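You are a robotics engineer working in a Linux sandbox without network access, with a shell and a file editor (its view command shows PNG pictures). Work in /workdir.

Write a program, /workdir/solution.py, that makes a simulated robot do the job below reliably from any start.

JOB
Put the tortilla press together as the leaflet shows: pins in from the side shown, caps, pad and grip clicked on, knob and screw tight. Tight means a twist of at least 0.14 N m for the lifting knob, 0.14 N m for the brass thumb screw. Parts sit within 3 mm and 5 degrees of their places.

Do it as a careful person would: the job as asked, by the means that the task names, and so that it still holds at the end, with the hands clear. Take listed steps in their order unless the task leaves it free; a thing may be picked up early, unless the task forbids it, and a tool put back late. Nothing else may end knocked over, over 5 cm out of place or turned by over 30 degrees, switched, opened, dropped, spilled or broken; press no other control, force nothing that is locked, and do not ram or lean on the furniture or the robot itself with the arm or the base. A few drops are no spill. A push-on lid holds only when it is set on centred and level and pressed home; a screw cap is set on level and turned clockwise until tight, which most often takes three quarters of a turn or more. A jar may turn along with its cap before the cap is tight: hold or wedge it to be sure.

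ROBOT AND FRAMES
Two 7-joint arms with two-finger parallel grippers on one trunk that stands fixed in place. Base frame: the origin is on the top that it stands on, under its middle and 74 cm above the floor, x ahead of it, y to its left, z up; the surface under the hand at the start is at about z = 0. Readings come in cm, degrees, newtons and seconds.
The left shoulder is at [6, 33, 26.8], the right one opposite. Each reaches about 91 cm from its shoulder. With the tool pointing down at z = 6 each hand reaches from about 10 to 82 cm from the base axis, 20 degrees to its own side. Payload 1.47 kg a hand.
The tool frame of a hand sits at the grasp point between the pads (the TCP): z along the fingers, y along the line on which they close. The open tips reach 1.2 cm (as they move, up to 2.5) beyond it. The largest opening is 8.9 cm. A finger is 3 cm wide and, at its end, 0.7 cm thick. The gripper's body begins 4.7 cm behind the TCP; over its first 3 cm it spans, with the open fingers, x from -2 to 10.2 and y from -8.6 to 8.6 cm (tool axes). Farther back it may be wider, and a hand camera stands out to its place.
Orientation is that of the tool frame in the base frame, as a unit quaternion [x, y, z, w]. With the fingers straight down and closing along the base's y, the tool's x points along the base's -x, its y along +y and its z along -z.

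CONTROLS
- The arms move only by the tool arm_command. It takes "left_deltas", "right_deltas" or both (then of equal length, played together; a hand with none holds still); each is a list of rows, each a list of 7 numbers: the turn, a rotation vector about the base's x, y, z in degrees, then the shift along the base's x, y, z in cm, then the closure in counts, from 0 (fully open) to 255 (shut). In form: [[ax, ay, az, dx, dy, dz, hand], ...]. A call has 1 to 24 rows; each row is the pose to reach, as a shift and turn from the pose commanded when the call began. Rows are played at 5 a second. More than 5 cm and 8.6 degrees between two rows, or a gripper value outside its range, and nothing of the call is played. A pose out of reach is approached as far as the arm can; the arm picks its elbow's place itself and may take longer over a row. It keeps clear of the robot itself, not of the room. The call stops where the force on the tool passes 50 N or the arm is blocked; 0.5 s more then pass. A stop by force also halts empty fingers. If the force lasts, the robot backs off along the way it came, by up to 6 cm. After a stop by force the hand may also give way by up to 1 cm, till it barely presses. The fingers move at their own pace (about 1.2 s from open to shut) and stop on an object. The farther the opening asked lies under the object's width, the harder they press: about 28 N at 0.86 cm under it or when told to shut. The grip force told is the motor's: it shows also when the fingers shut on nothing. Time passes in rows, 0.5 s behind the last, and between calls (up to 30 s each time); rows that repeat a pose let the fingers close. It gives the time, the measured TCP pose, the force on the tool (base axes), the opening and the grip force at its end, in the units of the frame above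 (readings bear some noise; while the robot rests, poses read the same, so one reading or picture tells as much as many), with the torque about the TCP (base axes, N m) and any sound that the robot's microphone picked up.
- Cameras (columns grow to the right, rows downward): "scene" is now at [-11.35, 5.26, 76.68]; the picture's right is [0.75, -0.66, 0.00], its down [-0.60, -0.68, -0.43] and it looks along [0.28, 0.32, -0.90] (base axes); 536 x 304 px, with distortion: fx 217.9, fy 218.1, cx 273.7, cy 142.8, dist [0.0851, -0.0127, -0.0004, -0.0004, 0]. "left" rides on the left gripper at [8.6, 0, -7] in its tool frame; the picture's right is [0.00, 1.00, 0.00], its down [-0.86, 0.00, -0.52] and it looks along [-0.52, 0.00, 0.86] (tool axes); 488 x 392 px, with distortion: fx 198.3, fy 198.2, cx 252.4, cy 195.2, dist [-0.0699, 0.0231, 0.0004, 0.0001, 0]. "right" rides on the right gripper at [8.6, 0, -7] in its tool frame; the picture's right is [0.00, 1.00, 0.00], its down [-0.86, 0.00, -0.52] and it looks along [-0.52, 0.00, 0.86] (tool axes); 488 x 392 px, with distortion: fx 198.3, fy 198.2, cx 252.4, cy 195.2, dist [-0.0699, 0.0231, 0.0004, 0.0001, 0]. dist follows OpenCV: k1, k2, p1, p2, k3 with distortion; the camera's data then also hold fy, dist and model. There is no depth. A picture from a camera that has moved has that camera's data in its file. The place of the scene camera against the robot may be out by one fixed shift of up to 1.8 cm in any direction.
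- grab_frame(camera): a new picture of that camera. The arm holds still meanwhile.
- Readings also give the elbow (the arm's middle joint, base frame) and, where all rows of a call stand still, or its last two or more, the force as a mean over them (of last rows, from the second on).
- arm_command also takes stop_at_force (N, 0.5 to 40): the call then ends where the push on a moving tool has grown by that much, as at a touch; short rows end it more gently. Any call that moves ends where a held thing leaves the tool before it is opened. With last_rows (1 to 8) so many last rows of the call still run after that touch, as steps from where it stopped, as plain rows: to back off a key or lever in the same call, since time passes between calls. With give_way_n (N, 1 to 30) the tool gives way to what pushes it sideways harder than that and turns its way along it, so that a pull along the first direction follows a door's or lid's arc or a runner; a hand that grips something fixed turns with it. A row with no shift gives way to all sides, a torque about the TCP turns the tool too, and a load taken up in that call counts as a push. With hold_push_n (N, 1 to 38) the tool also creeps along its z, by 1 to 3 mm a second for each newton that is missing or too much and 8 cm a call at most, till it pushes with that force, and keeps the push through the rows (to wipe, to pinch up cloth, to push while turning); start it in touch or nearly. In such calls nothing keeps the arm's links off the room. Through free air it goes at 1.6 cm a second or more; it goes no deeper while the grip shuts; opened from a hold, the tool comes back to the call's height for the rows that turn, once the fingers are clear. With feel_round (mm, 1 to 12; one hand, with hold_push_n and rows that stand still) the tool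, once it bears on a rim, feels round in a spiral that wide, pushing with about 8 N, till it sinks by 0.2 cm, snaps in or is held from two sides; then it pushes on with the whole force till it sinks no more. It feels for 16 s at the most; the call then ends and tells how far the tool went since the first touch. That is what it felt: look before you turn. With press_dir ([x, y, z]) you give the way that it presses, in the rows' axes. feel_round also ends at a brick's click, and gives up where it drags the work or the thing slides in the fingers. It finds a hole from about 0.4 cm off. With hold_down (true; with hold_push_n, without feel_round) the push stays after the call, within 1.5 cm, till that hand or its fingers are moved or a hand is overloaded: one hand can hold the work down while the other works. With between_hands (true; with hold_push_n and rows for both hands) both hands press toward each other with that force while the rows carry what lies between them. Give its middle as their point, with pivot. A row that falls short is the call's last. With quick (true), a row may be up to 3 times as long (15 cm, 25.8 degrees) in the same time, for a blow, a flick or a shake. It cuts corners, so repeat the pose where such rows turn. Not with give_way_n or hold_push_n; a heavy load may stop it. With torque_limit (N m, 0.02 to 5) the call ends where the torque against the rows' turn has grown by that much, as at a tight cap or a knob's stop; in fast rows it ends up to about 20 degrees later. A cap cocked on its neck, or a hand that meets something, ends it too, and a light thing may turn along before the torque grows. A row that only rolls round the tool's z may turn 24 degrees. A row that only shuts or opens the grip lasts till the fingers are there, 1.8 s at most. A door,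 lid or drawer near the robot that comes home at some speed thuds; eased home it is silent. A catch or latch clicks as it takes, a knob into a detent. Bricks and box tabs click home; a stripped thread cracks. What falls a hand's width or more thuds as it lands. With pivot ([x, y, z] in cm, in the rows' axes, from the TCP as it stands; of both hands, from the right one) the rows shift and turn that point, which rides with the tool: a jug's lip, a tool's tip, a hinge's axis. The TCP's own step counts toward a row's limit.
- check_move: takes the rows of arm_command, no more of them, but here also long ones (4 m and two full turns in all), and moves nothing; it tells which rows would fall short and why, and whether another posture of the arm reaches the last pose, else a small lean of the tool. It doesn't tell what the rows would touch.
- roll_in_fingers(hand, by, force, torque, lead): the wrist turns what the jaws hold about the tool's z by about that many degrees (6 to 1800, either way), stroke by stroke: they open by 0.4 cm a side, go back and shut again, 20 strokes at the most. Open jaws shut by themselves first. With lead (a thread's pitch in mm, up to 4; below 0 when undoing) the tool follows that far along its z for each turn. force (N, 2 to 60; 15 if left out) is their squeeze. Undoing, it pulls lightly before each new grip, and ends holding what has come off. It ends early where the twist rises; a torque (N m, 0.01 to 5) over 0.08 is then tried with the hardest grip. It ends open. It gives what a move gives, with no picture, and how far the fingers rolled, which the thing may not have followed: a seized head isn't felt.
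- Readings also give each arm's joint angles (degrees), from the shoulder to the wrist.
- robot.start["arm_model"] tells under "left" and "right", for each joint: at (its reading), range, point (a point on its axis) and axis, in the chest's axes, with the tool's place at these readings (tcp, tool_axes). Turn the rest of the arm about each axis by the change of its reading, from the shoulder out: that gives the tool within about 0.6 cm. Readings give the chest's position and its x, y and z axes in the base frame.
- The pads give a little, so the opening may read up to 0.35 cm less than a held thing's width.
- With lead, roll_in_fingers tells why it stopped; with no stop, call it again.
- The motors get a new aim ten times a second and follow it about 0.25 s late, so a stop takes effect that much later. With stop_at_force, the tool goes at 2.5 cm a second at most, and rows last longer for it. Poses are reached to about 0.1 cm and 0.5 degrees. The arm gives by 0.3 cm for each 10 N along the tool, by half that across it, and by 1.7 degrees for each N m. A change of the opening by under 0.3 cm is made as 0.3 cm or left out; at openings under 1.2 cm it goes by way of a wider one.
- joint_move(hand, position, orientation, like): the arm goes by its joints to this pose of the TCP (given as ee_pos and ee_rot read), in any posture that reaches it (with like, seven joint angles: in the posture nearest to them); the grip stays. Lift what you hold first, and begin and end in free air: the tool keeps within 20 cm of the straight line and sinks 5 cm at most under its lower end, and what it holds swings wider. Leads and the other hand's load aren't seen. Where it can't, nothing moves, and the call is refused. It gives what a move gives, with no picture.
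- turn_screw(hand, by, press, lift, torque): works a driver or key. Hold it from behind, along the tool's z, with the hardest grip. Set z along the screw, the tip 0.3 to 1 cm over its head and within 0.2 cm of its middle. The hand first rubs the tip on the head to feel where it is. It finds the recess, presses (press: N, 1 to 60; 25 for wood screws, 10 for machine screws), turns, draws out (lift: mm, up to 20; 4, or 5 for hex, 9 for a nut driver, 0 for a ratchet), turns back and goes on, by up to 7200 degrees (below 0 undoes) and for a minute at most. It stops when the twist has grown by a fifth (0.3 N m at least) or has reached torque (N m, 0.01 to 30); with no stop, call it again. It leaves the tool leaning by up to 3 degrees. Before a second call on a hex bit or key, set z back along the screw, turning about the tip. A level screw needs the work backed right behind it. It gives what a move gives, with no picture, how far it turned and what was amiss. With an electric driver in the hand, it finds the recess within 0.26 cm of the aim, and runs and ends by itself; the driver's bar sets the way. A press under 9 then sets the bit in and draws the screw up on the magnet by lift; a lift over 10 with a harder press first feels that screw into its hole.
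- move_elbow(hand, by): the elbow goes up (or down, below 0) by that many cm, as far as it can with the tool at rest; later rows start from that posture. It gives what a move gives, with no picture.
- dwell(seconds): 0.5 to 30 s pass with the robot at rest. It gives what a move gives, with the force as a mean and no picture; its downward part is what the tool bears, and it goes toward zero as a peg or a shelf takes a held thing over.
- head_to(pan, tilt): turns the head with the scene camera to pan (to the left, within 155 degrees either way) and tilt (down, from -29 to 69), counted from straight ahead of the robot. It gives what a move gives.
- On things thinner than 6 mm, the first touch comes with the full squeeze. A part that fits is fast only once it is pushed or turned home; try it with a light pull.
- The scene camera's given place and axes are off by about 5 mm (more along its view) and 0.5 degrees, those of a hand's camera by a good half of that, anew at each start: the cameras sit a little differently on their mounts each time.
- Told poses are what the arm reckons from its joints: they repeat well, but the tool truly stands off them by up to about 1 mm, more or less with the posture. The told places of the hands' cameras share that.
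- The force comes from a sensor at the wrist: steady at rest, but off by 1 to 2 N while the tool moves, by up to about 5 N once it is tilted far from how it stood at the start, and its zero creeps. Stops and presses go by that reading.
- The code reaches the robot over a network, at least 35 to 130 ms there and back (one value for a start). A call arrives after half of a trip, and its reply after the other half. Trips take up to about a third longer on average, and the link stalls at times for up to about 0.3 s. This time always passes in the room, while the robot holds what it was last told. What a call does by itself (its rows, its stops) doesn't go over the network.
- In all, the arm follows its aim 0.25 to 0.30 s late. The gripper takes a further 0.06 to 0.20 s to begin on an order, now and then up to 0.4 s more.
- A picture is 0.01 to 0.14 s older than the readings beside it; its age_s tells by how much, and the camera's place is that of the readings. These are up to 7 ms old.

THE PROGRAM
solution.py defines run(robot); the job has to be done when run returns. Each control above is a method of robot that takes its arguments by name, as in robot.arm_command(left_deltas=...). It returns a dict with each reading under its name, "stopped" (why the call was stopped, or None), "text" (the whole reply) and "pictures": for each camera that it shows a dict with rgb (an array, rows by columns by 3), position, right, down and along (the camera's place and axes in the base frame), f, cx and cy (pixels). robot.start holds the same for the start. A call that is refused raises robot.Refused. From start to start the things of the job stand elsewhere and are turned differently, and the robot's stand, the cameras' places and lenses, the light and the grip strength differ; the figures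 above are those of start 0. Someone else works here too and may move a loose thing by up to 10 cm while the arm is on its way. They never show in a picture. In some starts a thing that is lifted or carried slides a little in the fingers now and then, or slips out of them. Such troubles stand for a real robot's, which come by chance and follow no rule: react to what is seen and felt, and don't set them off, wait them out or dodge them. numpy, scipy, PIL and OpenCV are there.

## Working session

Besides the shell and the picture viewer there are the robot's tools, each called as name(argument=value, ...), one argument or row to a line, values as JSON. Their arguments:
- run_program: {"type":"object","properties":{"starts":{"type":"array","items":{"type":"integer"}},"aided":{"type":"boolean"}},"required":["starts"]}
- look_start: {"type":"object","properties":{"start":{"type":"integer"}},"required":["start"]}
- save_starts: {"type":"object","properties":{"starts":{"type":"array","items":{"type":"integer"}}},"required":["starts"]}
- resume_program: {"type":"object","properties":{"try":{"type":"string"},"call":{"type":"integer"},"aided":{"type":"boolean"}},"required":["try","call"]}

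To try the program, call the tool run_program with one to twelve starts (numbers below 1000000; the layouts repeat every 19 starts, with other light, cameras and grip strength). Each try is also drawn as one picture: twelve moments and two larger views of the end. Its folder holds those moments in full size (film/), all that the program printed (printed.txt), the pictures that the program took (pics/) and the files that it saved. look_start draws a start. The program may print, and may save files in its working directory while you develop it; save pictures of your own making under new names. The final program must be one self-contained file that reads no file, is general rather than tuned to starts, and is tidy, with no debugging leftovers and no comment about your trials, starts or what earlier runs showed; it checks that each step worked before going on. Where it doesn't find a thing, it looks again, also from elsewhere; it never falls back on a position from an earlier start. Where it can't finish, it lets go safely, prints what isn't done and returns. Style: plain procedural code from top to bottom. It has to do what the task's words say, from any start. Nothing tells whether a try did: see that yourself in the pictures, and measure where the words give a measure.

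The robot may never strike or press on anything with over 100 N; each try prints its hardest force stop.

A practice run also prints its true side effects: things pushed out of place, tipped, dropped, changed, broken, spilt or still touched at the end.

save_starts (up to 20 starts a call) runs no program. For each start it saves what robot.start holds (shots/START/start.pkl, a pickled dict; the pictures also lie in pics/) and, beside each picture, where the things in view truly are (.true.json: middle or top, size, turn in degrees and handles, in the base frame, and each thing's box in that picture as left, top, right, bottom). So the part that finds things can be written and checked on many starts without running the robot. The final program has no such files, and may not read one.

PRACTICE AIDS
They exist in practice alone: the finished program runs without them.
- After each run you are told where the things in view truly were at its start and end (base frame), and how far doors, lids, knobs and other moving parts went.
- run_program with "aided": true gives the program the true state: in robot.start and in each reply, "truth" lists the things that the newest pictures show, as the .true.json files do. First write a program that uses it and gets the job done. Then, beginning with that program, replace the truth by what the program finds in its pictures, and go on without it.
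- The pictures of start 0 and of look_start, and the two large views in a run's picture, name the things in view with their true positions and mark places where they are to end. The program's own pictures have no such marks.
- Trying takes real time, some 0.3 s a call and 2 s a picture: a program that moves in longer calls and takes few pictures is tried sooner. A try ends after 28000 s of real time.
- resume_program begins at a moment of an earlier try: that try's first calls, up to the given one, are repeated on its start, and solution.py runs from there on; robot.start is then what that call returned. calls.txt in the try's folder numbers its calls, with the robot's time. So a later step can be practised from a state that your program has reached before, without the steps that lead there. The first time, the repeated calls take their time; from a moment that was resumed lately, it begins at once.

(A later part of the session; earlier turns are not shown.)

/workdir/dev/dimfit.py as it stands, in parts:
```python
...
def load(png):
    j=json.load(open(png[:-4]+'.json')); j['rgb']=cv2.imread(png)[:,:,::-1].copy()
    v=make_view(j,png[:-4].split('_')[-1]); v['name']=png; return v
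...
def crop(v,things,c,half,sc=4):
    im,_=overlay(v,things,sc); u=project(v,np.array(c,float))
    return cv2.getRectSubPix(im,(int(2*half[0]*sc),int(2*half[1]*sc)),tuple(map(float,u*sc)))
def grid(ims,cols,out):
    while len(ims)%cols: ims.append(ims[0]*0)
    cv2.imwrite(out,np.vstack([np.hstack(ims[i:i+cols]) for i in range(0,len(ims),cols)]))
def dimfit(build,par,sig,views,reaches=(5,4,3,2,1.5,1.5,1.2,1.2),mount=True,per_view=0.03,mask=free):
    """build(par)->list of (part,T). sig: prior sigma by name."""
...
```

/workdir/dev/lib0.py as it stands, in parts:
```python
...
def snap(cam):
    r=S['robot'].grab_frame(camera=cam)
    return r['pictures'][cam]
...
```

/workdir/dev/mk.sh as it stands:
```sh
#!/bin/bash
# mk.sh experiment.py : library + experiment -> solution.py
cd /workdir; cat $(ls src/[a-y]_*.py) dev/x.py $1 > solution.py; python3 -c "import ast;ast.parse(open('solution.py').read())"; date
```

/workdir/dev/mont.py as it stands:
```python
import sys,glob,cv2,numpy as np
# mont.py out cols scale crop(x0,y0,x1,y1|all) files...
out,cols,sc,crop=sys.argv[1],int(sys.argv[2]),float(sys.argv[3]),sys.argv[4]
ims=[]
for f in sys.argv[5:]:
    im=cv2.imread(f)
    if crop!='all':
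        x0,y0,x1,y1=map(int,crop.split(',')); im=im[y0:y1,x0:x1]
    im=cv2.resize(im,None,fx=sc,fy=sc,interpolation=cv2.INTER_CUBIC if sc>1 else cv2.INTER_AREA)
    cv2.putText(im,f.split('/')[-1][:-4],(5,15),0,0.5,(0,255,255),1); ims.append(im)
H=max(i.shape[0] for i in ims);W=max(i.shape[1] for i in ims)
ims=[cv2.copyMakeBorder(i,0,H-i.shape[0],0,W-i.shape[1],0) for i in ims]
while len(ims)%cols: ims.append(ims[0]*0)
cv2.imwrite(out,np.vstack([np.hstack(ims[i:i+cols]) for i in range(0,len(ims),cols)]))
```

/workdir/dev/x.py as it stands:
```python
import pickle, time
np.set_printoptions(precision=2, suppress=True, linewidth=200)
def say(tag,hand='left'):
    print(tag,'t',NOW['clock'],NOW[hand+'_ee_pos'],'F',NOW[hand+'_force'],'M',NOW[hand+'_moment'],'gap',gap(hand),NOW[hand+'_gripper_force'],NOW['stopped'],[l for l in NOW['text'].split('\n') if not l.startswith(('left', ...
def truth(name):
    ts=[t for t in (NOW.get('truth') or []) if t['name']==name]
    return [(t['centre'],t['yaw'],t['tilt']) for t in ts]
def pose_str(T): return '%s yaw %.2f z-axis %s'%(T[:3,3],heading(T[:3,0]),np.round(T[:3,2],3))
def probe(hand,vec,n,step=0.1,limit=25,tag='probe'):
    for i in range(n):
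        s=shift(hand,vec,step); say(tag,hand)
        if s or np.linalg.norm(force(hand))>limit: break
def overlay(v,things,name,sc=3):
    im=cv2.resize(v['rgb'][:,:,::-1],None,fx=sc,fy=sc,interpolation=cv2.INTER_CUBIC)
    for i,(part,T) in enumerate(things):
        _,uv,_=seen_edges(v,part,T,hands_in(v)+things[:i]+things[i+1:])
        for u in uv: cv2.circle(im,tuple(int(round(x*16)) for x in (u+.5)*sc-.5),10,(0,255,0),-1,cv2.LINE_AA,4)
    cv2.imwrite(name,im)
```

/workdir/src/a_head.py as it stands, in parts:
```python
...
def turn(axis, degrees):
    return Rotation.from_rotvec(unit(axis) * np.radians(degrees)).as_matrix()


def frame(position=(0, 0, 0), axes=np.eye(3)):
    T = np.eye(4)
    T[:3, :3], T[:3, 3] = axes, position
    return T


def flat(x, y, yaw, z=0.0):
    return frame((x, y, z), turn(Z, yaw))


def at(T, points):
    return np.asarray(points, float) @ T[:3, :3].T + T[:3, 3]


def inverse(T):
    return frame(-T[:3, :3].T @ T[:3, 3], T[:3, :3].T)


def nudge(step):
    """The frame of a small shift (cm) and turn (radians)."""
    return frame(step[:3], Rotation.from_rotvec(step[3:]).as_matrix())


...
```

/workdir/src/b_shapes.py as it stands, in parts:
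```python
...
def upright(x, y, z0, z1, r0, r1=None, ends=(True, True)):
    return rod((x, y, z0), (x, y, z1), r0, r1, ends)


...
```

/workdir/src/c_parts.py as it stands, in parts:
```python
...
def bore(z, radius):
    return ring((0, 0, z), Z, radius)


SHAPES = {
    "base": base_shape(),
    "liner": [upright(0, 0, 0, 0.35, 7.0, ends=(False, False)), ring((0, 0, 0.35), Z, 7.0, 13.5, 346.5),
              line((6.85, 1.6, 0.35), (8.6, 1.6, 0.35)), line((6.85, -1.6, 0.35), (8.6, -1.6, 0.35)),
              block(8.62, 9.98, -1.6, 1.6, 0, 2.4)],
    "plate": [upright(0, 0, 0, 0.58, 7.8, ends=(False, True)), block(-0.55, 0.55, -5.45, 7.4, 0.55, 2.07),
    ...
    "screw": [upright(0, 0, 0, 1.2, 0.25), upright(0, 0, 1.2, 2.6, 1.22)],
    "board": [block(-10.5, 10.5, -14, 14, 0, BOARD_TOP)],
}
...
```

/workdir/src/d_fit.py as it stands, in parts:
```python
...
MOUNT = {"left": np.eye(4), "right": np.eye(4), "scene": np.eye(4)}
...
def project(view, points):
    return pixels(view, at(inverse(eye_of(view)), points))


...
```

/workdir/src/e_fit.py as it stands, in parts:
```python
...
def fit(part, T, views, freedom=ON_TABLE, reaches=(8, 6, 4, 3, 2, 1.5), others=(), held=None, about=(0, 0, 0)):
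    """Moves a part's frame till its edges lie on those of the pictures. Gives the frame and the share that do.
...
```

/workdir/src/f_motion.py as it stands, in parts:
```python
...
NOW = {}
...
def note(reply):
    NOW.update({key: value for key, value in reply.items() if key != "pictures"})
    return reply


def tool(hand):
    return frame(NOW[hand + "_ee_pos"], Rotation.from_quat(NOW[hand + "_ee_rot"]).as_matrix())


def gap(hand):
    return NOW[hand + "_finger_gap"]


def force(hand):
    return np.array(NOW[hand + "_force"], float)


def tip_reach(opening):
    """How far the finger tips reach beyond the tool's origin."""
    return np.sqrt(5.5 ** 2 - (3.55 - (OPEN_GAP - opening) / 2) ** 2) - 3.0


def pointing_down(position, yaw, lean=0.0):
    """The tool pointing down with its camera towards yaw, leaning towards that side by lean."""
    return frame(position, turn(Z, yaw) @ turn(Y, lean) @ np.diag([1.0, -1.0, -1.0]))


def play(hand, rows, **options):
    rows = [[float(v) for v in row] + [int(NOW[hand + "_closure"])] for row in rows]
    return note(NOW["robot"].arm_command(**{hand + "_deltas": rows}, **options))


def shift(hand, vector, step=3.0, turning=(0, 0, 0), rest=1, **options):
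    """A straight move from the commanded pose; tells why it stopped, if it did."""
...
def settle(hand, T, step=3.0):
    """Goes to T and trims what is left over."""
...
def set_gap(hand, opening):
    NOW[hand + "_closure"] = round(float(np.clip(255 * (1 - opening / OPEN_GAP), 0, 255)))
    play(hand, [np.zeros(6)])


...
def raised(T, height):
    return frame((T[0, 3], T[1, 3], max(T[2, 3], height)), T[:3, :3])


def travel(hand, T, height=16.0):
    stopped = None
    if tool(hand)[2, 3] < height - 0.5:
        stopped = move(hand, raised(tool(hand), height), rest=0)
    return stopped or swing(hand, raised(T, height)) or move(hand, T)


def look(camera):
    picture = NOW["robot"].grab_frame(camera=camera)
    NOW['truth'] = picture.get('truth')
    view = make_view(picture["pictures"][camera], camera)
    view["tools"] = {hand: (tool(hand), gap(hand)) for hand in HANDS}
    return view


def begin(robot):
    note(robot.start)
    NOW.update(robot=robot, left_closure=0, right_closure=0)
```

```bash
cd /workdir
cat > dev/e8.py <<'EOF'
def extra(): return [l for l in NOW['text'].split('\n') if not l.startswith(('left','right','chest','head','clock'))]
def run(robot):
    begin(robot)
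    B=flat(30.27,26.7,-84.6)
    def rep(t): print(t,NOW['clock'],at(inverse(B)@tool('left'),[(0,gap('left')/2,tip_reach(gap('left'))),(0,-gap('left')/2,tip_reach(gap('left')))]).ravel(),B[:3,:3].T@force('left'),gap('left'),NOW['left_gripper_force'],extra())
    shift('left',(0,0,-1.5),.1,stop_at_force=6); rep('down')
    play('left',[np.zeros(6)]*8,hold_push_n=20); rep('push'); look('left')
    NOW['left_closure']=255
    play('left',[np.zeros(6)]*6,hold_push_n=20); rep('close'); look('left'); print(truth('hinge pin'),truth('pin cap'))
    set_gap('left',8.9); rep('open'); shift('left',(0,0,3)); look('left'); print(truth('hinge pin'),truth('pin cap'),truth('press base'))
EOF
dev/mk.sh dev/e8.py
```

```text
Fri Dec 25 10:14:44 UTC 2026
```

resume_program(
  try="012_start1",
  call=147,
  aided=true,
)

```text
start 1: the program ran to its end; ended at 205 s after 8 calls; force stops 0; side effects: none; picture: runs/015_start1/film.png
truly, at the start (base frame, cm): press base middle [30.2, 26.7, 2.4], turned -85.0 degrees; press liner middle [40.3, 49.4, 1.2], turned -92.0 degrees; top plate middle [19.4, 47.5, 1.6], turned 9.0 degrees; press lever middle [28.8, 10.9, 3.3], turned -93.0 degrees; hinge pin middle [18.1, 2.2, 2.1], turned 177.0 degrees; hinge pin middle [23.1, 1.9, 2.1], turned 177.0 degrees; pin cap middle [17.7, -4.9, 1.6], turned 177.0 degrees; pin cap middle [22.7, -5.2, 1.6], turned 177.0 degrees; lever pad middle [47.5, 19.0, 0.7], turned -90.0 degrees; lifting knob middle [48.2, -0.8, 1.5], turned 64.0 degrees; brass thumb screw middle [28.3, -4.5, 2.1], turned 139.0 degrees; lever grip middle [35.3, 3.8, 1.9], turned -93.0 degrees; press leaflet middle [62.8, 25.3, 13.3], turned -91.0 degrees; rubber pad middle [23.8, 50.5, 0.1],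 turned -85.0 degrees; sausage slice middle [42.0, -12.7, 1.5], turned -82.0 degrees; parts board middle [29.6, 3.3, 2.6], turned -93.0 degrees
truly, at the end (base frame, cm): press base middle [30.2, 26.7, 2.4], turned -85.0 degrees; press liner middle [30.3, 25.4, 3.4], turned -85.0 degrees; top plate middle [31.7, 26.8, 4.0], turned -85.0 degrees; press lever middle [28.8, 10.9, 3.3], turned -93.0 degrees; hinge pin middle [18.1, 2.2, 2.1], turned 177.0 degrees; hinge pin middle [39.8, 28.0, 3.5], turned -175.0 degrees; pin cap middle [17.8, -4.9, 1.6], turned 177.0 degrees; pin cap middle [40.2, 23.8, 3.5], turned -175.0 degrees; lever pad middle [47.5, 19.0, 0.7], turned -90.0 degrees; lifting knob middle [48.2, -0.8, 1.5], turned 64.0 degrees; brass thumb screw middle [28.4, -4.5, 2.1], turned 140.0 degrees; lever grip middle [35.4, 3.9, 1.9], turned -93.0 degrees; steel pick middle [22.3, -33.0, 5.8], turned -90.0 degrees; press leaflet middle [62.8, 25.3, 13.3], turned -91.0 degrees; steel pick middle [22.3, -37.0, 5.8], turned -90.0 degrees; steel pick middle [22.3, -41.0, 5.8], turned -90.0 degrees
down 193.1 [ 5.25  9.74  3.38 -3.6   9.73  4.31] [-0.25 -0.48  1.4 ] 8.9 1.0 ["stopped in row 13 (left hand): the force on the tool changed by as much as was asked; the commanded pose now lies on the row's line, as far along as the tool got"]
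push 195.3 [ 5.01  9.88  3.08 -3.88  9.79  4.23] [-3.51 -6.3  21.4 ] 8.96 3.1 []
close 202.1 [ 4.8   9.95  3.17 -2.99  9.93  4.27] [ 2.14 -3.92 18.7 ] 7.87 28.6 ['heard: snap']
[([18.1, 2.2, 2.1], 177.0, 90), ([39.8, 27.8, 3.6], -169.0, 88)] [([17.8, -4.9, 1.6], 177.0, 90), ([40.2, 23.6, 3.7], -169.0, 88)]
open 204.2 [ 5.23  9.95  3.52 -3.56  9.91  4.87] [ 0.06 -0.41 -0.1 ] 8.9 0.0 []
[([18.1, 2.2, 2.1], 177.0, 90), ([39.8, 28.0, 3.5], -175.0, 90)] [([17.8, -4.9, 1.6], 177.0, 90), ([40.2, 23.8, 3.5], -175.0, 90)] [([30.2, 26.7, 2.4], -85.0, 0)]
```

```bash
cd /workdir
tail -3 runs/015_start1/calls.txt; cat >> dev/x.py <<'EOF'
def extra(): return [l for l in NOW['text'].split('\n') if not l.startswith(('left','right','chest','head','clock'))]
EOF
cat > dev/e9.py <<'EOF'
def run(robot):
    begin(robot)
    MOUNT['left']=nudge(np.array([-0.15,0.0,0.15,*np.radians([-.17,-.05,-.14])]))
    B=flat(30.3,26.7,-84.6); P=B@flat(0,0,0,2.5)
    set_gap('left',4.5)
    for name,(x,y,z) in (('pad',(47.5,19,0)),('knob',(48.2,-.8,0)),('screw',(28.4,-4.5,.8))):
        for yaw,lean,h in ((180,0,8),(90,25,7.5),(-150,45,8.5)):
            R=pointing_down((0,0,0),yaw,lean)[:3,:3]
            T=frame(np.array([x,y,z+h])+turn(Z,yaw)@[-1.5 if lean==0 else 0,0,0],R)
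            try: travel('left',T,14); look('left')
            except Exception as e: print(name,yaw,e)
    pad=flat(47.5,19,0)
    G=pointing_down((47.5,19,2.85),180)
    travel('left',raised(G,7),14); v=look('left')
    pad,q=fit(SHAPES['pad'],pad,[v],np.array([.5,.5,.03,.003,.003,.001])); print(pose_str(pad),q)
    G=pointing_down((pad[0,3]+.6,pad[1,3],2.85),180)
    settle('left',G); set_gap('left',0); say('pad grip')
    held=inverse(tool('left'))@pad; held[1,3]=0
    shift('left',(0,0,8)); look('left')
    def goal(z):
        c=at(P,(0,0,z)); R=G[:3,:3]; return frame(c-R@held[:3,3],R)
    travel('left',goal(4.2),14); v=look('left')
    h2,q=fit(SHAPES['pad'],held,[v],np.array([.2,.03,.1,.01,.01,.001]),held='left',about=(0,0,.7)); print(pose_str(held),pose_str(h2),q)
    P,q=fit(SHAPES['plate'],P,[v],np.array([.3,.3,.03,.003,.003,.005]),others=[(SHAPES['pad'],tool('left')@h2)]); print(pose_str(P),q)
    overlay(v,[(SHAPES['plate'],P),(SHAPES['pad'],tool('left')@h2)],'o1.png')
    settle('left',goal(3.2)); look('left')
    for i in range(16):
        shift('left',(0,0,-.15),.1); print(at(inverse(P)@tool('left')@held,(0,0,0)),force('left'),extra())
        if force('left')[2]>30: break
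    look('left'); print(truth('lever pad'))
    set_gap('left',4.5); shift('left',(0,0,5)); look('left'); print(truth('lever pad'))
EOF
dev/mk.sh dev/e9.py
```

```text
153 204.2 s arm_command
154 205.2 s arm_command
155 205.3 s grab_frame
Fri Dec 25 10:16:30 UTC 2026
```

resume_program(
  try="015_start1",
  call=154,
  aided=true,
)

```text
start 1: the program ran to its end; ended at 305 s after 73 calls; force stops 0; side effects: none; picture: runs/016_start1/film.png
truly, at the start (base frame, cm): press base middle [30.2, 26.7, 2.4], turned -85.0 degrees; press liner middle [40.3, 49.4, 1.2], turned -92.0 degrees; top plate middle [19.4, 47.5, 1.6], turned 9.0 degrees; press lever middle [28.8, 10.9, 3.3], turned -93.0 degrees; hinge pin middle [18.1, 2.2, 2.1], turned 177.0 degrees; hinge pin middle [23.1, 1.9, 2.1], turned 177.0 degrees; pin cap middle [17.7, -4.9, 1.6], turned 177.0 degrees; pin cap middle [22.7, -5.2, 1.6], turned 177.0 degrees; lever pad middle [47.5, 19.0, 0.7], turned -90.0 degrees; lifting knob middle [48.2, -0.8, 1.5], turned 64.0 degrees; brass thumb screw middle [28.3, -4.5, 2.1], turned 139.0 degrees; lever grip middle [35.3, 3.8, 1.9], turned -93.0 degrees; press leaflet middle [62.8, 25.3, 13.3], turned -91.0 degrees; rubber pad middle [23.8, 50.5, 0.1], turned -85.0 degrees; sausage slice middle [42.0, -12.7, 1.5], turned -82.0 degrees; parts board middle [29.6, 3.3, 2.6], turned -93.0 degrees
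truly, at the end (base frame, cm): press base middle [30.2, 26.7, 2.4], turned -85.0 degrees; press liner middle [30.3, 25.4, 3.4], turned -85.0 degrees; top plate middle [31.7, 26.8, 4.0], turned -85.0 degrees; press lever middle [28.8, 10.9, 3.3], turned -93.0 degrees; hinge pin middle [18.1, 2.2, 2.1], turned 177.0 degrees; pin cap middle [17.8, -4.9, 1.6], turned 177.0 degrees; pin cap middle [40.2, 23.8, 3.5], turned -175.0 degrees; lever pad middle [30.2, 26.7, 5.4], turned -89.0 degrees; lifting knob middle [48.2, -0.8, 1.5], turned 64.0 degrees; brass thumb screw middle [28.4, -4.5, 2.1], turned 140.0 degrees; lever grip middle [35.4, 3.9, 1.9], turned -93.0 degrees; steel pick middle [22.3, -33.0, 5.8], turned -90.0 degrees; steel pick middle [22.3, -37.0, 5.8], turned -90.0 degrees; steel pick middle [22.3, -41.0, 5.8], turned -90.0 degrees; skewer stand middle [37.5, -37.0, 1.5], turned -90.0 degrees; parts board middle [29.7, 3.3, 2.6], turned -93.0 degrees
[47.66 19.16  0.  ] yaw -0.00 z-axis [-0. -0.  1.] 0.794392523364486
pad grip t 275.7 [48.24, 19.19, 2.83] F [-0.6, 0.2, 0.1] M [-0.03, -0.09, 0.0] gap 2.4 27.8 None []
[0.59 0.   2.82] yaw 179.77 z-axis [-0. -0. -1.] [0.61 0.04 2.78] yaw 179.77 z-axis [-0. -0. -1.] 0.7428571428571429
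[30.28 26.7   2.58] yaw -84.46 z-axis [0. 0. 1.] 0.8810483870967742
[ 0.01 -0.01  3.1 ] [-0.3  0.1  0.1] []
[0.02 0.01 2.88] [-0.4  0.1  0.1] []
[ 0.03 -0.01  2.79] [-0.5  0.1  0.1] []
[0.01 0.   2.58] [-0.1  0.2 -0.1] []
[0.02 0.05 2.46] [ 0.1 -0.1  0.1] []
[0.02 0.02 2.27] [-0.4  0.   0.2] []
[0.02 0.06 2.23] [-0.1  0.   2. ] []
[0.04 0.05 2.24] [-1.5  0.4  5.9] []
[0.05 0.05 2.23] [-4.  -1.4 11. ] []
[0.05 0.04 2.23] [-5.2 -1.2 13.7] []
[0.05 0.05 2.22] [-6.5 -1.1 16.5] []
[0.07 0.11 2.09] [-6.2  2.2 19. ] ['heard: snap']
[0.06 0.13 2.07] [-6.8  2.5 21.1] []
[0.08 0.18 1.94] [-6.2  2.6 20.9] []
[0.09 0.22 1.79] [-6.1  2.6 21.4] []
[0.09 0.24 1.73] [-4.3  2.1 22.1] []
[([30.3, 26.7, 5.4], -89.0, 0)]
[([30.2, 26.7, 5.4], -89.0, 0)]
```

```bash
cd /workdir
ls runs/016_start1/pics/*.png | wc -l;  head -5 runs/016_start1/printed.txt | cut -c1-200; cat > dev/f6.py <<'EOF'
exec(open('/workdir/dev/dimfit.py').read())
fs=sorted(glob.glob('/workdir/runs/016_start1/pics/*left.png'))
MOUNT['left']=nudge(np.array([-0.15,0.0,0.15,*np.radians([-.17,-.05,-.14])]))
cs=[(47.55,19.1,.7)]*3+[(48.2,-.8,1.5)]*3+[(28.4,-4.5,2.1)]*3
ims=[]
for f,c in zip(fs,cs):
    v=load(f); u=project(v,np.array(c)); im=cv2.resize(v['rgb'][:,:,::-1],None,fx=6,fy=6,interpolation=cv2.INTER_CUBIC); im=(255*(im/255.)**0.7).astype(np.uint8)
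    ims.append(cv2.getRectSubPix(im,(480,480),tuple(map(float,u*6))))
grid(ims,3,'/workdir/v/a.png')
EOF
python3 dev/f6.py
```

```text
15
[47.66 19.16  0.  ] yaw -0.00 z-axis [-0. -0.  1.] 0.794392523364486
pad grip t 275.7 [48.24, 19.19, 2.83] F [-0.6, 0.2, 0.1] M [-0.03, -0.09, 0.0] gap 2.4 27.8 None []
[0.59 0.   2.82] yaw 179.77 z-axis [-0. -0. -1.] [0.61 0.04 2.78] yaw 179.77 z-axis [-0. -0. -1.] 0.7428571428571429
[30.28 26.7   2.58] yaw -84.46 z-axis [0. 0. 1.] 0.8810483870967742
[ 0.01 -0.01  3.1 ] [-0.3  0.1  0.1] []
```

View /workdir/v/a.png

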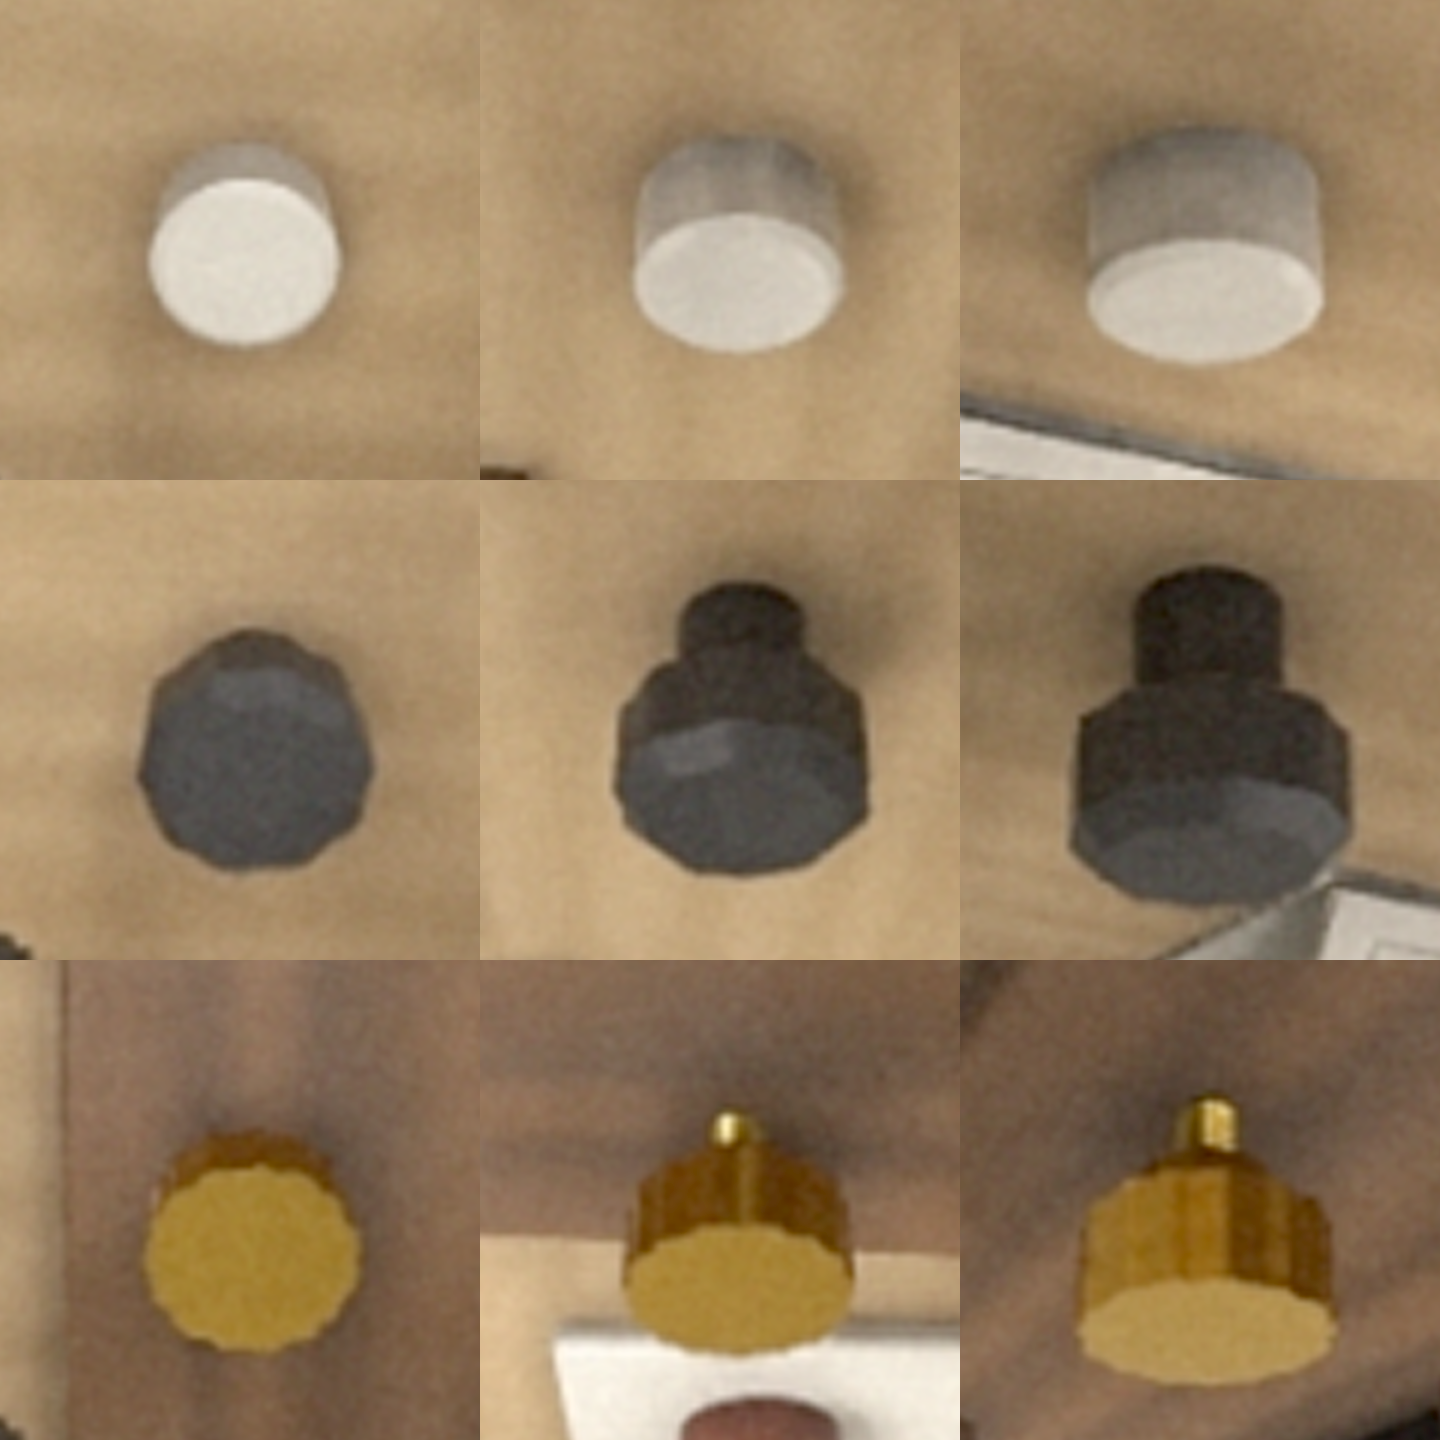

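```bash
cd /workdir; cat > dev/f6.py <<'EOF'
exec(open('/workdir/dev/dimfit.py').read())
fs=sorted(glob.glob('/workdir/runs/016_start1/pics/*left.png'))
MOUNT['left']=nudge(np.array([-0.15,0.0,0.15,*np.radians([-.17,-.05,-.14])]))
vs=[load(f) for f in fs]
ims=[]
def b1(p): return [([upright(0,0,0,p['h'],p['r'])],flat(p['x'],p['y'],0,0))]
def b2(p): return [([upright(0,0,0,p['h1'],p['r1']),upright(0,0,p['h1'],p['h2'],p['r2']),upright(0,0,p['h2'],2.9,p['r2'],p['r3'],ends=(False,True))],flat(p['x'],p['y'],0,0))]
def b3(p): return [([upright(0,0,0,p['h1'],p['r1']),upright(0,0,p['h1'],p['h2'],p['r2']),upright(0,0,p['h2'],p['h3'],p['r3'])],flat(p['x'],p['y'],0,.8))]
for b,par,V,z in ((b1,dict(h=1.35,r=1.2,x=47.55,y=19.1),vs[:3],.7),(b2,dict(h1=1.5,r1=.8,h2=2.6,r2=1.36,r3=1.05,x=48.2,y=-.8),vs[3:6],1.5),(b3,dict(h1=.9,r1=.3,h2=1.3,r2=.6,h3=2.6,r3=1.22,x=28.4,y=-4.5),vs[6:9],2.1)):
    p=dimfit(b,par,{k:.3 for k in par},V,mount=False,per_view=.08,mask=lambda uv:np.ones(len(uv),bool))
    ims+=[crop(v,b(p),(p['x'],p['y'],z),(40,40),6) for v in V]
grid(ims,3,'/workdir/v/a.png')
EOF
python3 dev/f6.py
```

```text
median res 0.19788066069595533 mount [-0. -0. -0.] [ 0. -0. -0.] sd [0. 0. 0.] [0. 0. 0.]
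per view [0.062 0.061 0.064]
h=1.288(0.038) r=1.208(0.012) x=47.667(0.054) y=19.126(0.053)
median res 0.243588577210903 mount [-0. -0. -0.] [ 0. -0. -0.] sd [0. 0. 0.] [0. 0. 0.]
per view [0.038 0.061 0.064]
h1=1.619(0.036) r1=0.775(0.019) h2=2.596(0.028) r2=1.395(0.012) r3=1.107(0.024) x=48.386(0.053) y=-0.659(0.052)
median res 0.22615786194801313 mount [-0. -0. -0.] [ 0. -0. -0.] sd [0. 0. 0.] [0. 0. 0.]
per view [0.027 0.036 0.034]
h1=0.899(0.100) r1=0.217(0.045) h2=1.537(0.066) r2=0.613(0.084) h3=2.652(0.057) r3=1.259(0.012) x=28.549(0.057) y=-4.393(0.054)
```

View /workdir/v/a.png

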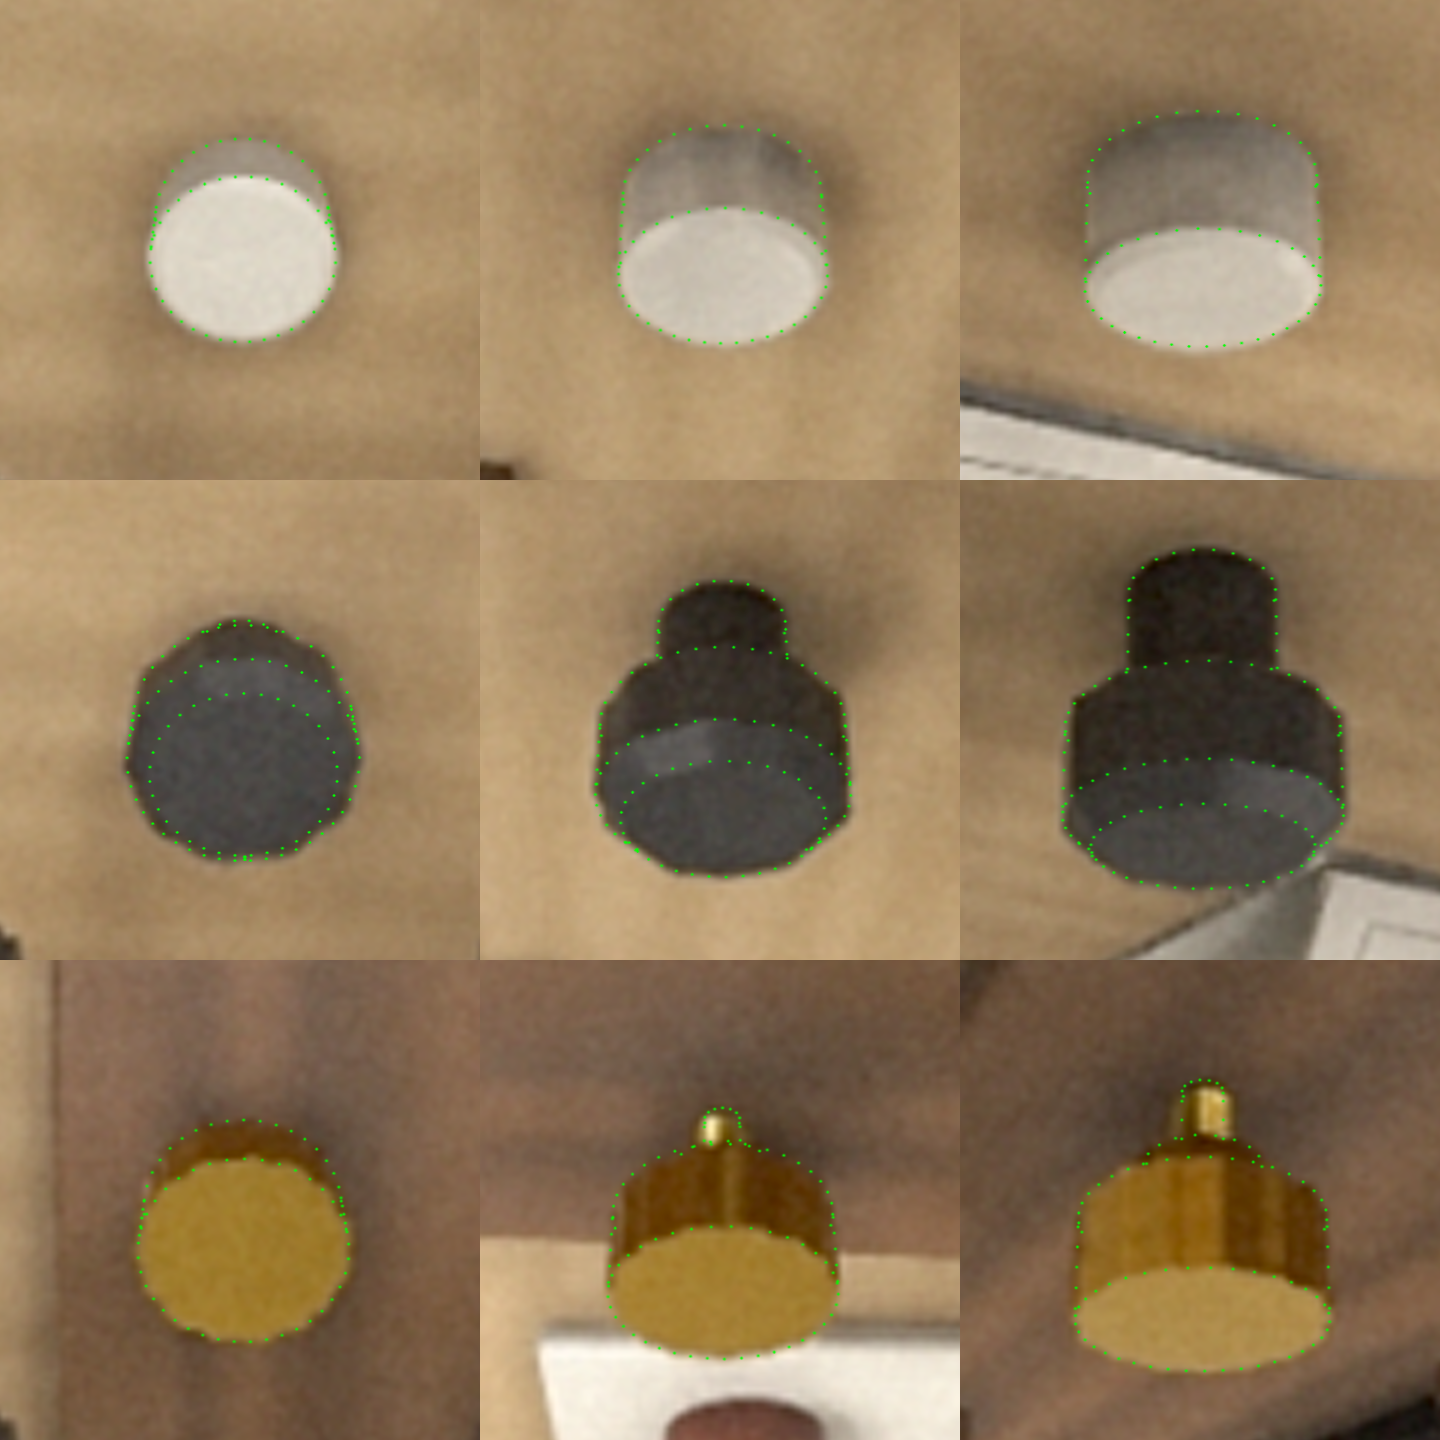

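```bash
cd /workdir; python3 - <<'EOF'
s=open('src/c_parts.py').read()
a=s.index('    "pad":'); b=s.index('    "board":')
s=s[:a]+'''    "pad": [upright(0, 0, 0, 1.27, 1.2), upright(0, 0, 1.27, 1.4, 1.2, 1.05, ends=(False, False)), bore(0, 0.45)],
    "knob": [upright(0, 0, 0, 1.6, 0.78), upright(0, 0, 1.6, 2.6, 1.39),
             upright(0, 0, 2.6, 2.9, 1.39, 1.1, ends=(False, True)), bore(0, 0.3)],
    "screw": [upright(0, 0, 0, 1.0, 0.27), upright(0, 0, 1.0, 1.5, 0.6), upright(0, 0, 1.5, 2.62, 1.25)],
'''+s[b:]
open('src/c_parts.py','w').write(s)
EOF
tail -3 runs/016_start1/calls.txt
cat > dev/e10.py <<'EOF'
def run(robot):
    begin(robot)
    MOUNT['left']=nudge(np.array([-0.15,0.0,0.15,*np.radians([-.17,-.05,-.14])]))
    B=flat(30.3,26.7,-84.6); P=B@flat(0,0,0,2.5)
    for name,tn,S,site,top,zg in (('knob','lifting knob',flat(48.3,-.7,0),(-5,-2.2),2.26,1.2),('screw','brass thumb screw',flat(28.5,-4.4,0,.8),(5,-2.2),1.85,1.2)):
        set_gap('left',4.8)
        G=pointing_down(S[:3,3]+[0,0,zg+2.4],-30)
        travel('left',raised(G,7.5),14); v=look('left')
        S,q=fit(SHAPES[name],S,[v],np.array([.5,.5,.03,.003,.003,.001])); print(pose_str(S),q)
        G=pointing_down(S[:3,3]+[0,0,zg+2.4],-30)
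        settle('left',G); set_gap('left',0); say(name+' grip')
        held=inverse(tool('left'))@S; held[1,3]=0
        shift('left',(0,0,8)); look('left')
        def goal(z):
            c=at(P,(*site,z)); R=G[:3,:3]; return frame(c-R@held[:3,3],R)
        travel('left',goal(top+1.0),14); v=look('left')
        h2,q=fit(SHAPES[name],held,[v],np.array([.2,.03,.1,.03,.03,.001]),held='left',about=(0,0,2)); print(pose_str(held),pose_str(h2),q); held=h2
        P,q=fit(SHAPES['plate'],P,[v],np.array([.3,.3,.03,.003,.003,.01]),others=[(SHAPES[name],tool('left')@h2),(SHAPES['pad'],P@flat(0,0,0,2.16))]); print(pose_str(P),q)
        overlay(v,[(SHAPES['plate'],P),(SHAPES[name],tool('left')@h2)],'o_%s.png'%name)
        settle('left',goal(top+.2)); look('left')
        for i in range(12):
            shift('left',(0,0,-.12),.1); print(at(inverse(P)@tool('left')@held,(0,0,0)),force('left'),extra())
            if force('left')[2]>4: break
        look('left'); print(truth(tn))
        for k in range(4):
            note(robot.roll_in_fingers(hand='left',by=720,force=15,torque=0.2,lead=1.0)); say('roll'); print(NOW['left_ee_rot'],at(inverse(P)@tool('left')@held,(0,0,0))); look('left'); print(truth(tn),[t for t in NOW['truth'] if t['name']==tn])
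            if 'twist' in NOW['text'] or NOW['stopped']: break
        set_gap('left',4.8); shift('left',(0,0,5)); look('left'); print(truth(tn))
EOF
dev/mk.sh dev/e10.py
```

```text
225 304.1 s arm_command
226 305.4 s arm_command
227 305.4 s grab_frame
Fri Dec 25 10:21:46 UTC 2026
```

resume_program(
  try="016_start1",
  call=226,
  aided=true,
)

```text
start 1: the program ran to its end; ended at 680 s after 66 calls; force stops 0; side effects: none; picture: runs/017_start1/film.png
truly, at the start (base frame, cm): press base middle [30.2, 26.7, 2.4], turned -85.0 degrees; press liner middle [40.3, 49.4, 1.2], turned -92.0 degrees; top plate middle [19.4, 47.5, 1.6], turned 9.0 degrees; press lever middle [28.8, 10.9, 3.3], turned -93.0 degrees; hinge pin middle [18.1, 2.2, 2.1], turned 177.0 degrees; hinge pin middle [23.1, 1.9, 2.1], turned 177.0 degrees; pin cap middle [17.7, -4.9, 1.6], turned 177.0 degrees; pin cap middle [22.7, -5.2, 1.6], turned 177.0 degrees; lever pad middle [47.5, 19.0, 0.7], turned -90.0 degrees; lifting knob middle [48.2, -0.8, 1.5], turned 64.0 degrees; brass thumb screw middle [28.3, -4.5, 2.1], turned 139.0 degrees; lever grip middle [35.3, 3.8, 1.9], turned -93.0 degrees; press leaflet middle [62.8, 25.3, 13.3], turned -91.0 degrees; rubber pad middle [23.8, 50.5, 0.1], turned -85.0 degrees; sausage slice middle [42.0, -12.7, 1.5], turned -82.0 degrees; parts board middle [29.6, 3.3, 2.6], turned -93.0 degrees
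truly, at the end (base frame, cm): press base middle [30.2, 26.7, 2.4], turned -85.0 degrees; press liner middle [30.3, 25.4, 3.4], turned -85.0 degrees; top plate middle [31.7, 27.0, 4.0], turned -85.0 degrees; press lever middle [28.8, 10.9, 3.3], turned -93.0 degrees; hinge pin middle [18.1, 2.2, 2.1], turned 177.0 degrees; hinge pin middle [39.8, 28.0, 3.5], turned -175.0 degrees; pin cap middle [17.8, -4.9, 1.6], turned 177.0 degrees; pin cap middle [40.2, 23.8, 3.5], turned -175.0 degrees; lever pad middle [30.2, 26.9, 5.4], turned -90.0 degrees; lifting knob middle [27.6, 31.7, 5.2], turned 46.0 degrees; brass thumb screw middle [28.4, 21.8, 4.8], turned 140.0 degrees; lever grip middle [35.4, 3.9, 1.9], turned -93.0 degrees; steel pick middle [22.3, -33.0, 5.8], turned -90.0 degrees; parts board middle [29.7, 3.3, 2.6], turned -93.0 degrees; steel pick middle [22.3, -37.0, 5.8], turned -90.0 degrees; steel pick middle [22.3, -41.0, 5.8], turned -90.0 degrees
.0 None ['fingers rolled: 720.0', 'strokes: 6']
[0.964, -0.265, 0.003, 0.016] [-5.39 -2.09  1.  ]
[([27.7, 31.8, 5.2], 69.0, 0)] [{'name': 'lifting knob', 'centre': [27.7, 31.8, 5.2], 'size': [2.8, 2.8, 2.9], 'yaw': 69.0, 'tilt': 0, 'foot_top_z': [3.7, 6.6]}]
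roll t 499.3 [27.77, 31.85, 7.15] F [-0.2, -0.1, -0.1] M [0.01, -0.03, -0.01] gap 4.13 0.0 the twist at the wrist rose to the torque asked for ['fingers rolled: 11.0', 'strokes: 2', 'stopped: the twist at the wrist rose to the torque asked for']
[0.896, -0.444, 0.002, 0.017] [-5.41 -2.12  0.98]
[([27.7, 31.8, 5.2], 46.0, 0)] [{'name': 'lifting knob', 'centre': [27.7, 31.8, 5.2], 'size': [2.8, 2.8, 2.9], 'yaw': 46.0, 'tilt': 0, 'foot_top_z': [3.7, 6.6]}]
[([27.7, 31.8, 5.2], 46.0, 0)]
[28.49 -4.47  0.8 ] yaw 0.00 z-axis [ 0. -0.  1.] 0.9571428571428572
screw grip t 512.3 [28.51, -4.49, 4.32] F [-0.3, 0.0, 0.5] M [-0.01, -0.04, 0.0] gap 2.43 28.3 None []
[-0.02  0.    3.52] yaw -29.66 z-axis [-0.  0. -1.] [-0.03 -0.03  3.47] yaw -29.66 z-axis [ 0.  0. -1.] 0.8529411764705882
[30.37 26.93  2.61] yaw -85.65 z-axis [0. 0. 1.] 0.779835390946502
[ 4.97 -2.15  1.91] [-0.6 -0.3 -0.5] []
[ 4.97 -2.14  1.82] [-0.6 -0.1  0.3] []
[ 4.94 -2.17  1.78] [-2.   0.6  2.9] []
[ 4.94 -2.18  1.77] [-3.1  1.1  5.7] []
[([28.5, 21.8, 5.6], 139.0, 0)]
roll t 567.6 [28.53, 21.65, 7.4] F [-0.4, -0.1, 0.4] M [0.0, -0.05, -0.01] gap 3.58 0.0 None ['fingers rolled: 720.0', 'strokes: 5']
[0.264, 0.965, 0.0, 0.003] [ 5.17 -2.21  1.3 ]
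[([28.5, 21.7, 5.2], 138.0, 0)] [{'name': 'brass thumb screw', 'centre': [28.5, 21.7, 5.2], 'size': [2.5, 2.5, 2.6], 'yaw': 138.0, 'tilt': 0, 'foot_top_z': [3.9, 6.5]}]
roll t 618.5 [28.52, 21.68, 7.04] F [-0.5, -0.1, 0.6] M [0.0, -0.06, 0.0] gap 3.58 0.0 None ['fingers rolled: 720.0', 'strokes: 5']
[0.27, 0.963, -0.006, 0.001] [ 5.17 -2.25  0.94]
[([28.5, 21.7, 5.0], 137.0, 0)] [{'name': 'brass thumb screw', 'centre': [28.5, 21.7, 5.0], 'size': [2.5, 2.5, 2.6], 'yaw': 137.0, 'tilt': 0, 'foot_top_z': [3.7, 6.3]}]
roll t 677.1 [28.45, 21.79, 6.81] F [-0.4, -0.2, 0.8] M [0.0, -0.06, -0.01] gap 3.58 0.1 the twist at the wrist rose to the torque asked for ['fingers rolled: 672.0', 'strokes: 6', 'stopped: the twist at the wrist rose to the torque asked for']
[-0.296, 0.955, -0.007, -0.003] [ 5.04 -2.28  0.71]
[([28.4, 21.8, 4.8], 140.0, 0)] [{'name': 'brass thumb screw', 'centre': [28.4, 21.8, 4.8], 'size': [2.5, 2.5, 2.6], 'yaw': 140.0, 'tilt': 0, 'foot_top_z': [3.5, 6.1]}]
[([28.4, 21.8, 4.8], 140.0, 0)]
```

```bash
cd /workdir; head -32 runs/017_start1/printed.txt | cut -c1-260; python3 dev/mont.py v/m0.png 4 2.2 150,100,360,300 $(ls runs/017_start1/pics/*left.png | sed -n '3,9p;12,19p')
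```

```text
[48.3  -0.72  0.  ] yaw -0.00 z-axis [ 0. -0.  1.] 0.88
knob grip t 316.9 [48.3, -0.74, 3.64] F [-0.5, 0.0, 0.2] M [-0.01, -0.07, -0.01] gap 2.75 28.0 None []
[-0.02  0.    3.64] yaw -30.13 z-axis [ 0. -0. -1.] [-0.03 -0.    3.58] yaw -30.13 z-axis [ 0.01 -0.01 -1.  ] 0.9230769230769231
[30.36 26.58  2.6 ] yaw -84.26 z-axis [-0.  0.  1.] 0.7898230088495575
[-4.93 -2.2   2.34] [-0.6  0.   0.3] []
[-4.93 -2.2   2.24] [-0.6  0.  -0.1] []
[-4.95 -2.16  2.19] [-1.4  0.9  2.6] []
[-4.98 -2.16  2.15] [-2.9  1.4  5.3] []
[([27.7, 31.4, 6.2], 64.0, 1)]
roll t 380.6 [27.6, 31.41, 7.68] F [-0.6, 0.0, 0.0] M [-0.01, -0.09, 0.0] gap 4.13 0.1 None ['fingers rolled: 720.0', 'strokes: 6']
[0.965, -0.261, -0.002, 0.006] [-5.06 -2.32  1.51]
[([27.6, 31.4, 5.6], 66.0, 0)] [{'name': 'lifting knob', 'centre': [27.6, 31.4, 5.6], 'size': [2.8, 2.8, 2.9], 'yaw': 66.0, 'tilt': 0, 'foot_top_z': [4.1, 7.0]}]
roll t 433.1 [27.72, 31.54, 7.43] F [-0.6, -0.2, 0.3] M [0.02, -0.07, 0.0] gap 4.13 0.2 None ['fingers rolled: 720.0', 'strokes: 6']
[0.964, -0.265, 0.0, 0.008] [-5.16 -2.18  1.26]
[([27.7, 31.5, 5.4], 68.0, 0)] [{'name': 'lifting knob', 'centre': [27.7, 31.5, 5.4], 'size': [2.8, 2.8, 2.9], 'yaw': 68.0, 'tilt': 0, 'foot_top_z': [3.9, 6.8]}]
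roll t 486.2 [27.78, 31.84, 7.17] F [-0.5, 0.0, 0.3] M [-0.01, -0.08, 0.0] gap 4.13 0.0 None ['fingers rolled: 720.0', 'strokes: 6']
[0.964, -0.265, 0.003, 0.016] [-5.39 -2.09  1.  ]
[([27.7, 31.8, 5.2], 69.0, 0)] [{'name': 'lifting knob', 'centre': [27.7, 31.8, 5.2], 'size': [2.8, 2.8, 2.9], 'yaw': 69.0, 'tilt': 0, 'foot_top_z': [3.7, 6.6]}]
roll t 499.3 [27.77, 31.85, 7.15] F [-0.2, -0.1, -0.1] M [0.01, -0.03, -0.01] gap 4.13 0.0 the twist at the wrist rose to the torque asked for ['fingers rolled: 11.0', 'strokes: 2', 'stopped: the twist at the wrist rose to the torque asked for']
[0.896, -0.444, 0.002, 0.017] [-5.41 -2.12  0.98]
[([27.7, 31.8, 5.2], 46.0, 0)] [{'name': 'lifting knob', 'centre': [27.7, 31.8, 5.2], 'size': [2.8, 2.8, 2.9], 'yaw': 46.0, 'tilt': 0, 'foot_top_z': [3.7, 6.6]}]
[([27.7, 31.8, 5.2], 46.0, 0)]
[28.49 -4.47  0.8 ] yaw 0.00 z-axis [ 0. -0.  1.] 0.9571428571428572
screw grip t 512.3 [28.51, -4.49, 4.32] F [-0.3, 0.0, 0.5] M [-0.01, -0.04, 0.0] gap 2.43 28.3 None []
[-0.02  0.    3.52] yaw -29.66 z-axis [-0.  0. -1.] [-0.03 -0.03  3.47] yaw -29.66 z-axis [ 0.  0. -1.] 0.8529411764705882
[30.37 26.93  2.61] yaw -85.65 z-axis [0. 0. 1.] 0.779835390946502
[ 4.97 -2.15  1.91] [-0.6 -0.3 -0.5] []
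[ 4.97 -2.14  1.82] [-0.6 -0.1  0.3] []
[ 4.94 -2.17  1.78] [-2.   0.6  2.9] []
[ 4.94 -2.18  1.77] [-3.1  1.1  5.7] []
[([28.5, 21.8, 5.6], 139.0, 0)]
roll t 567.6 [28.53, 21.65, 7.4] F [-0.4, -0.1, 0.4] M [0.0, -0.05, -0.01] gap 3.58 0.0 None ['fingers rolled: 720.0', 'strokes: 5']
```

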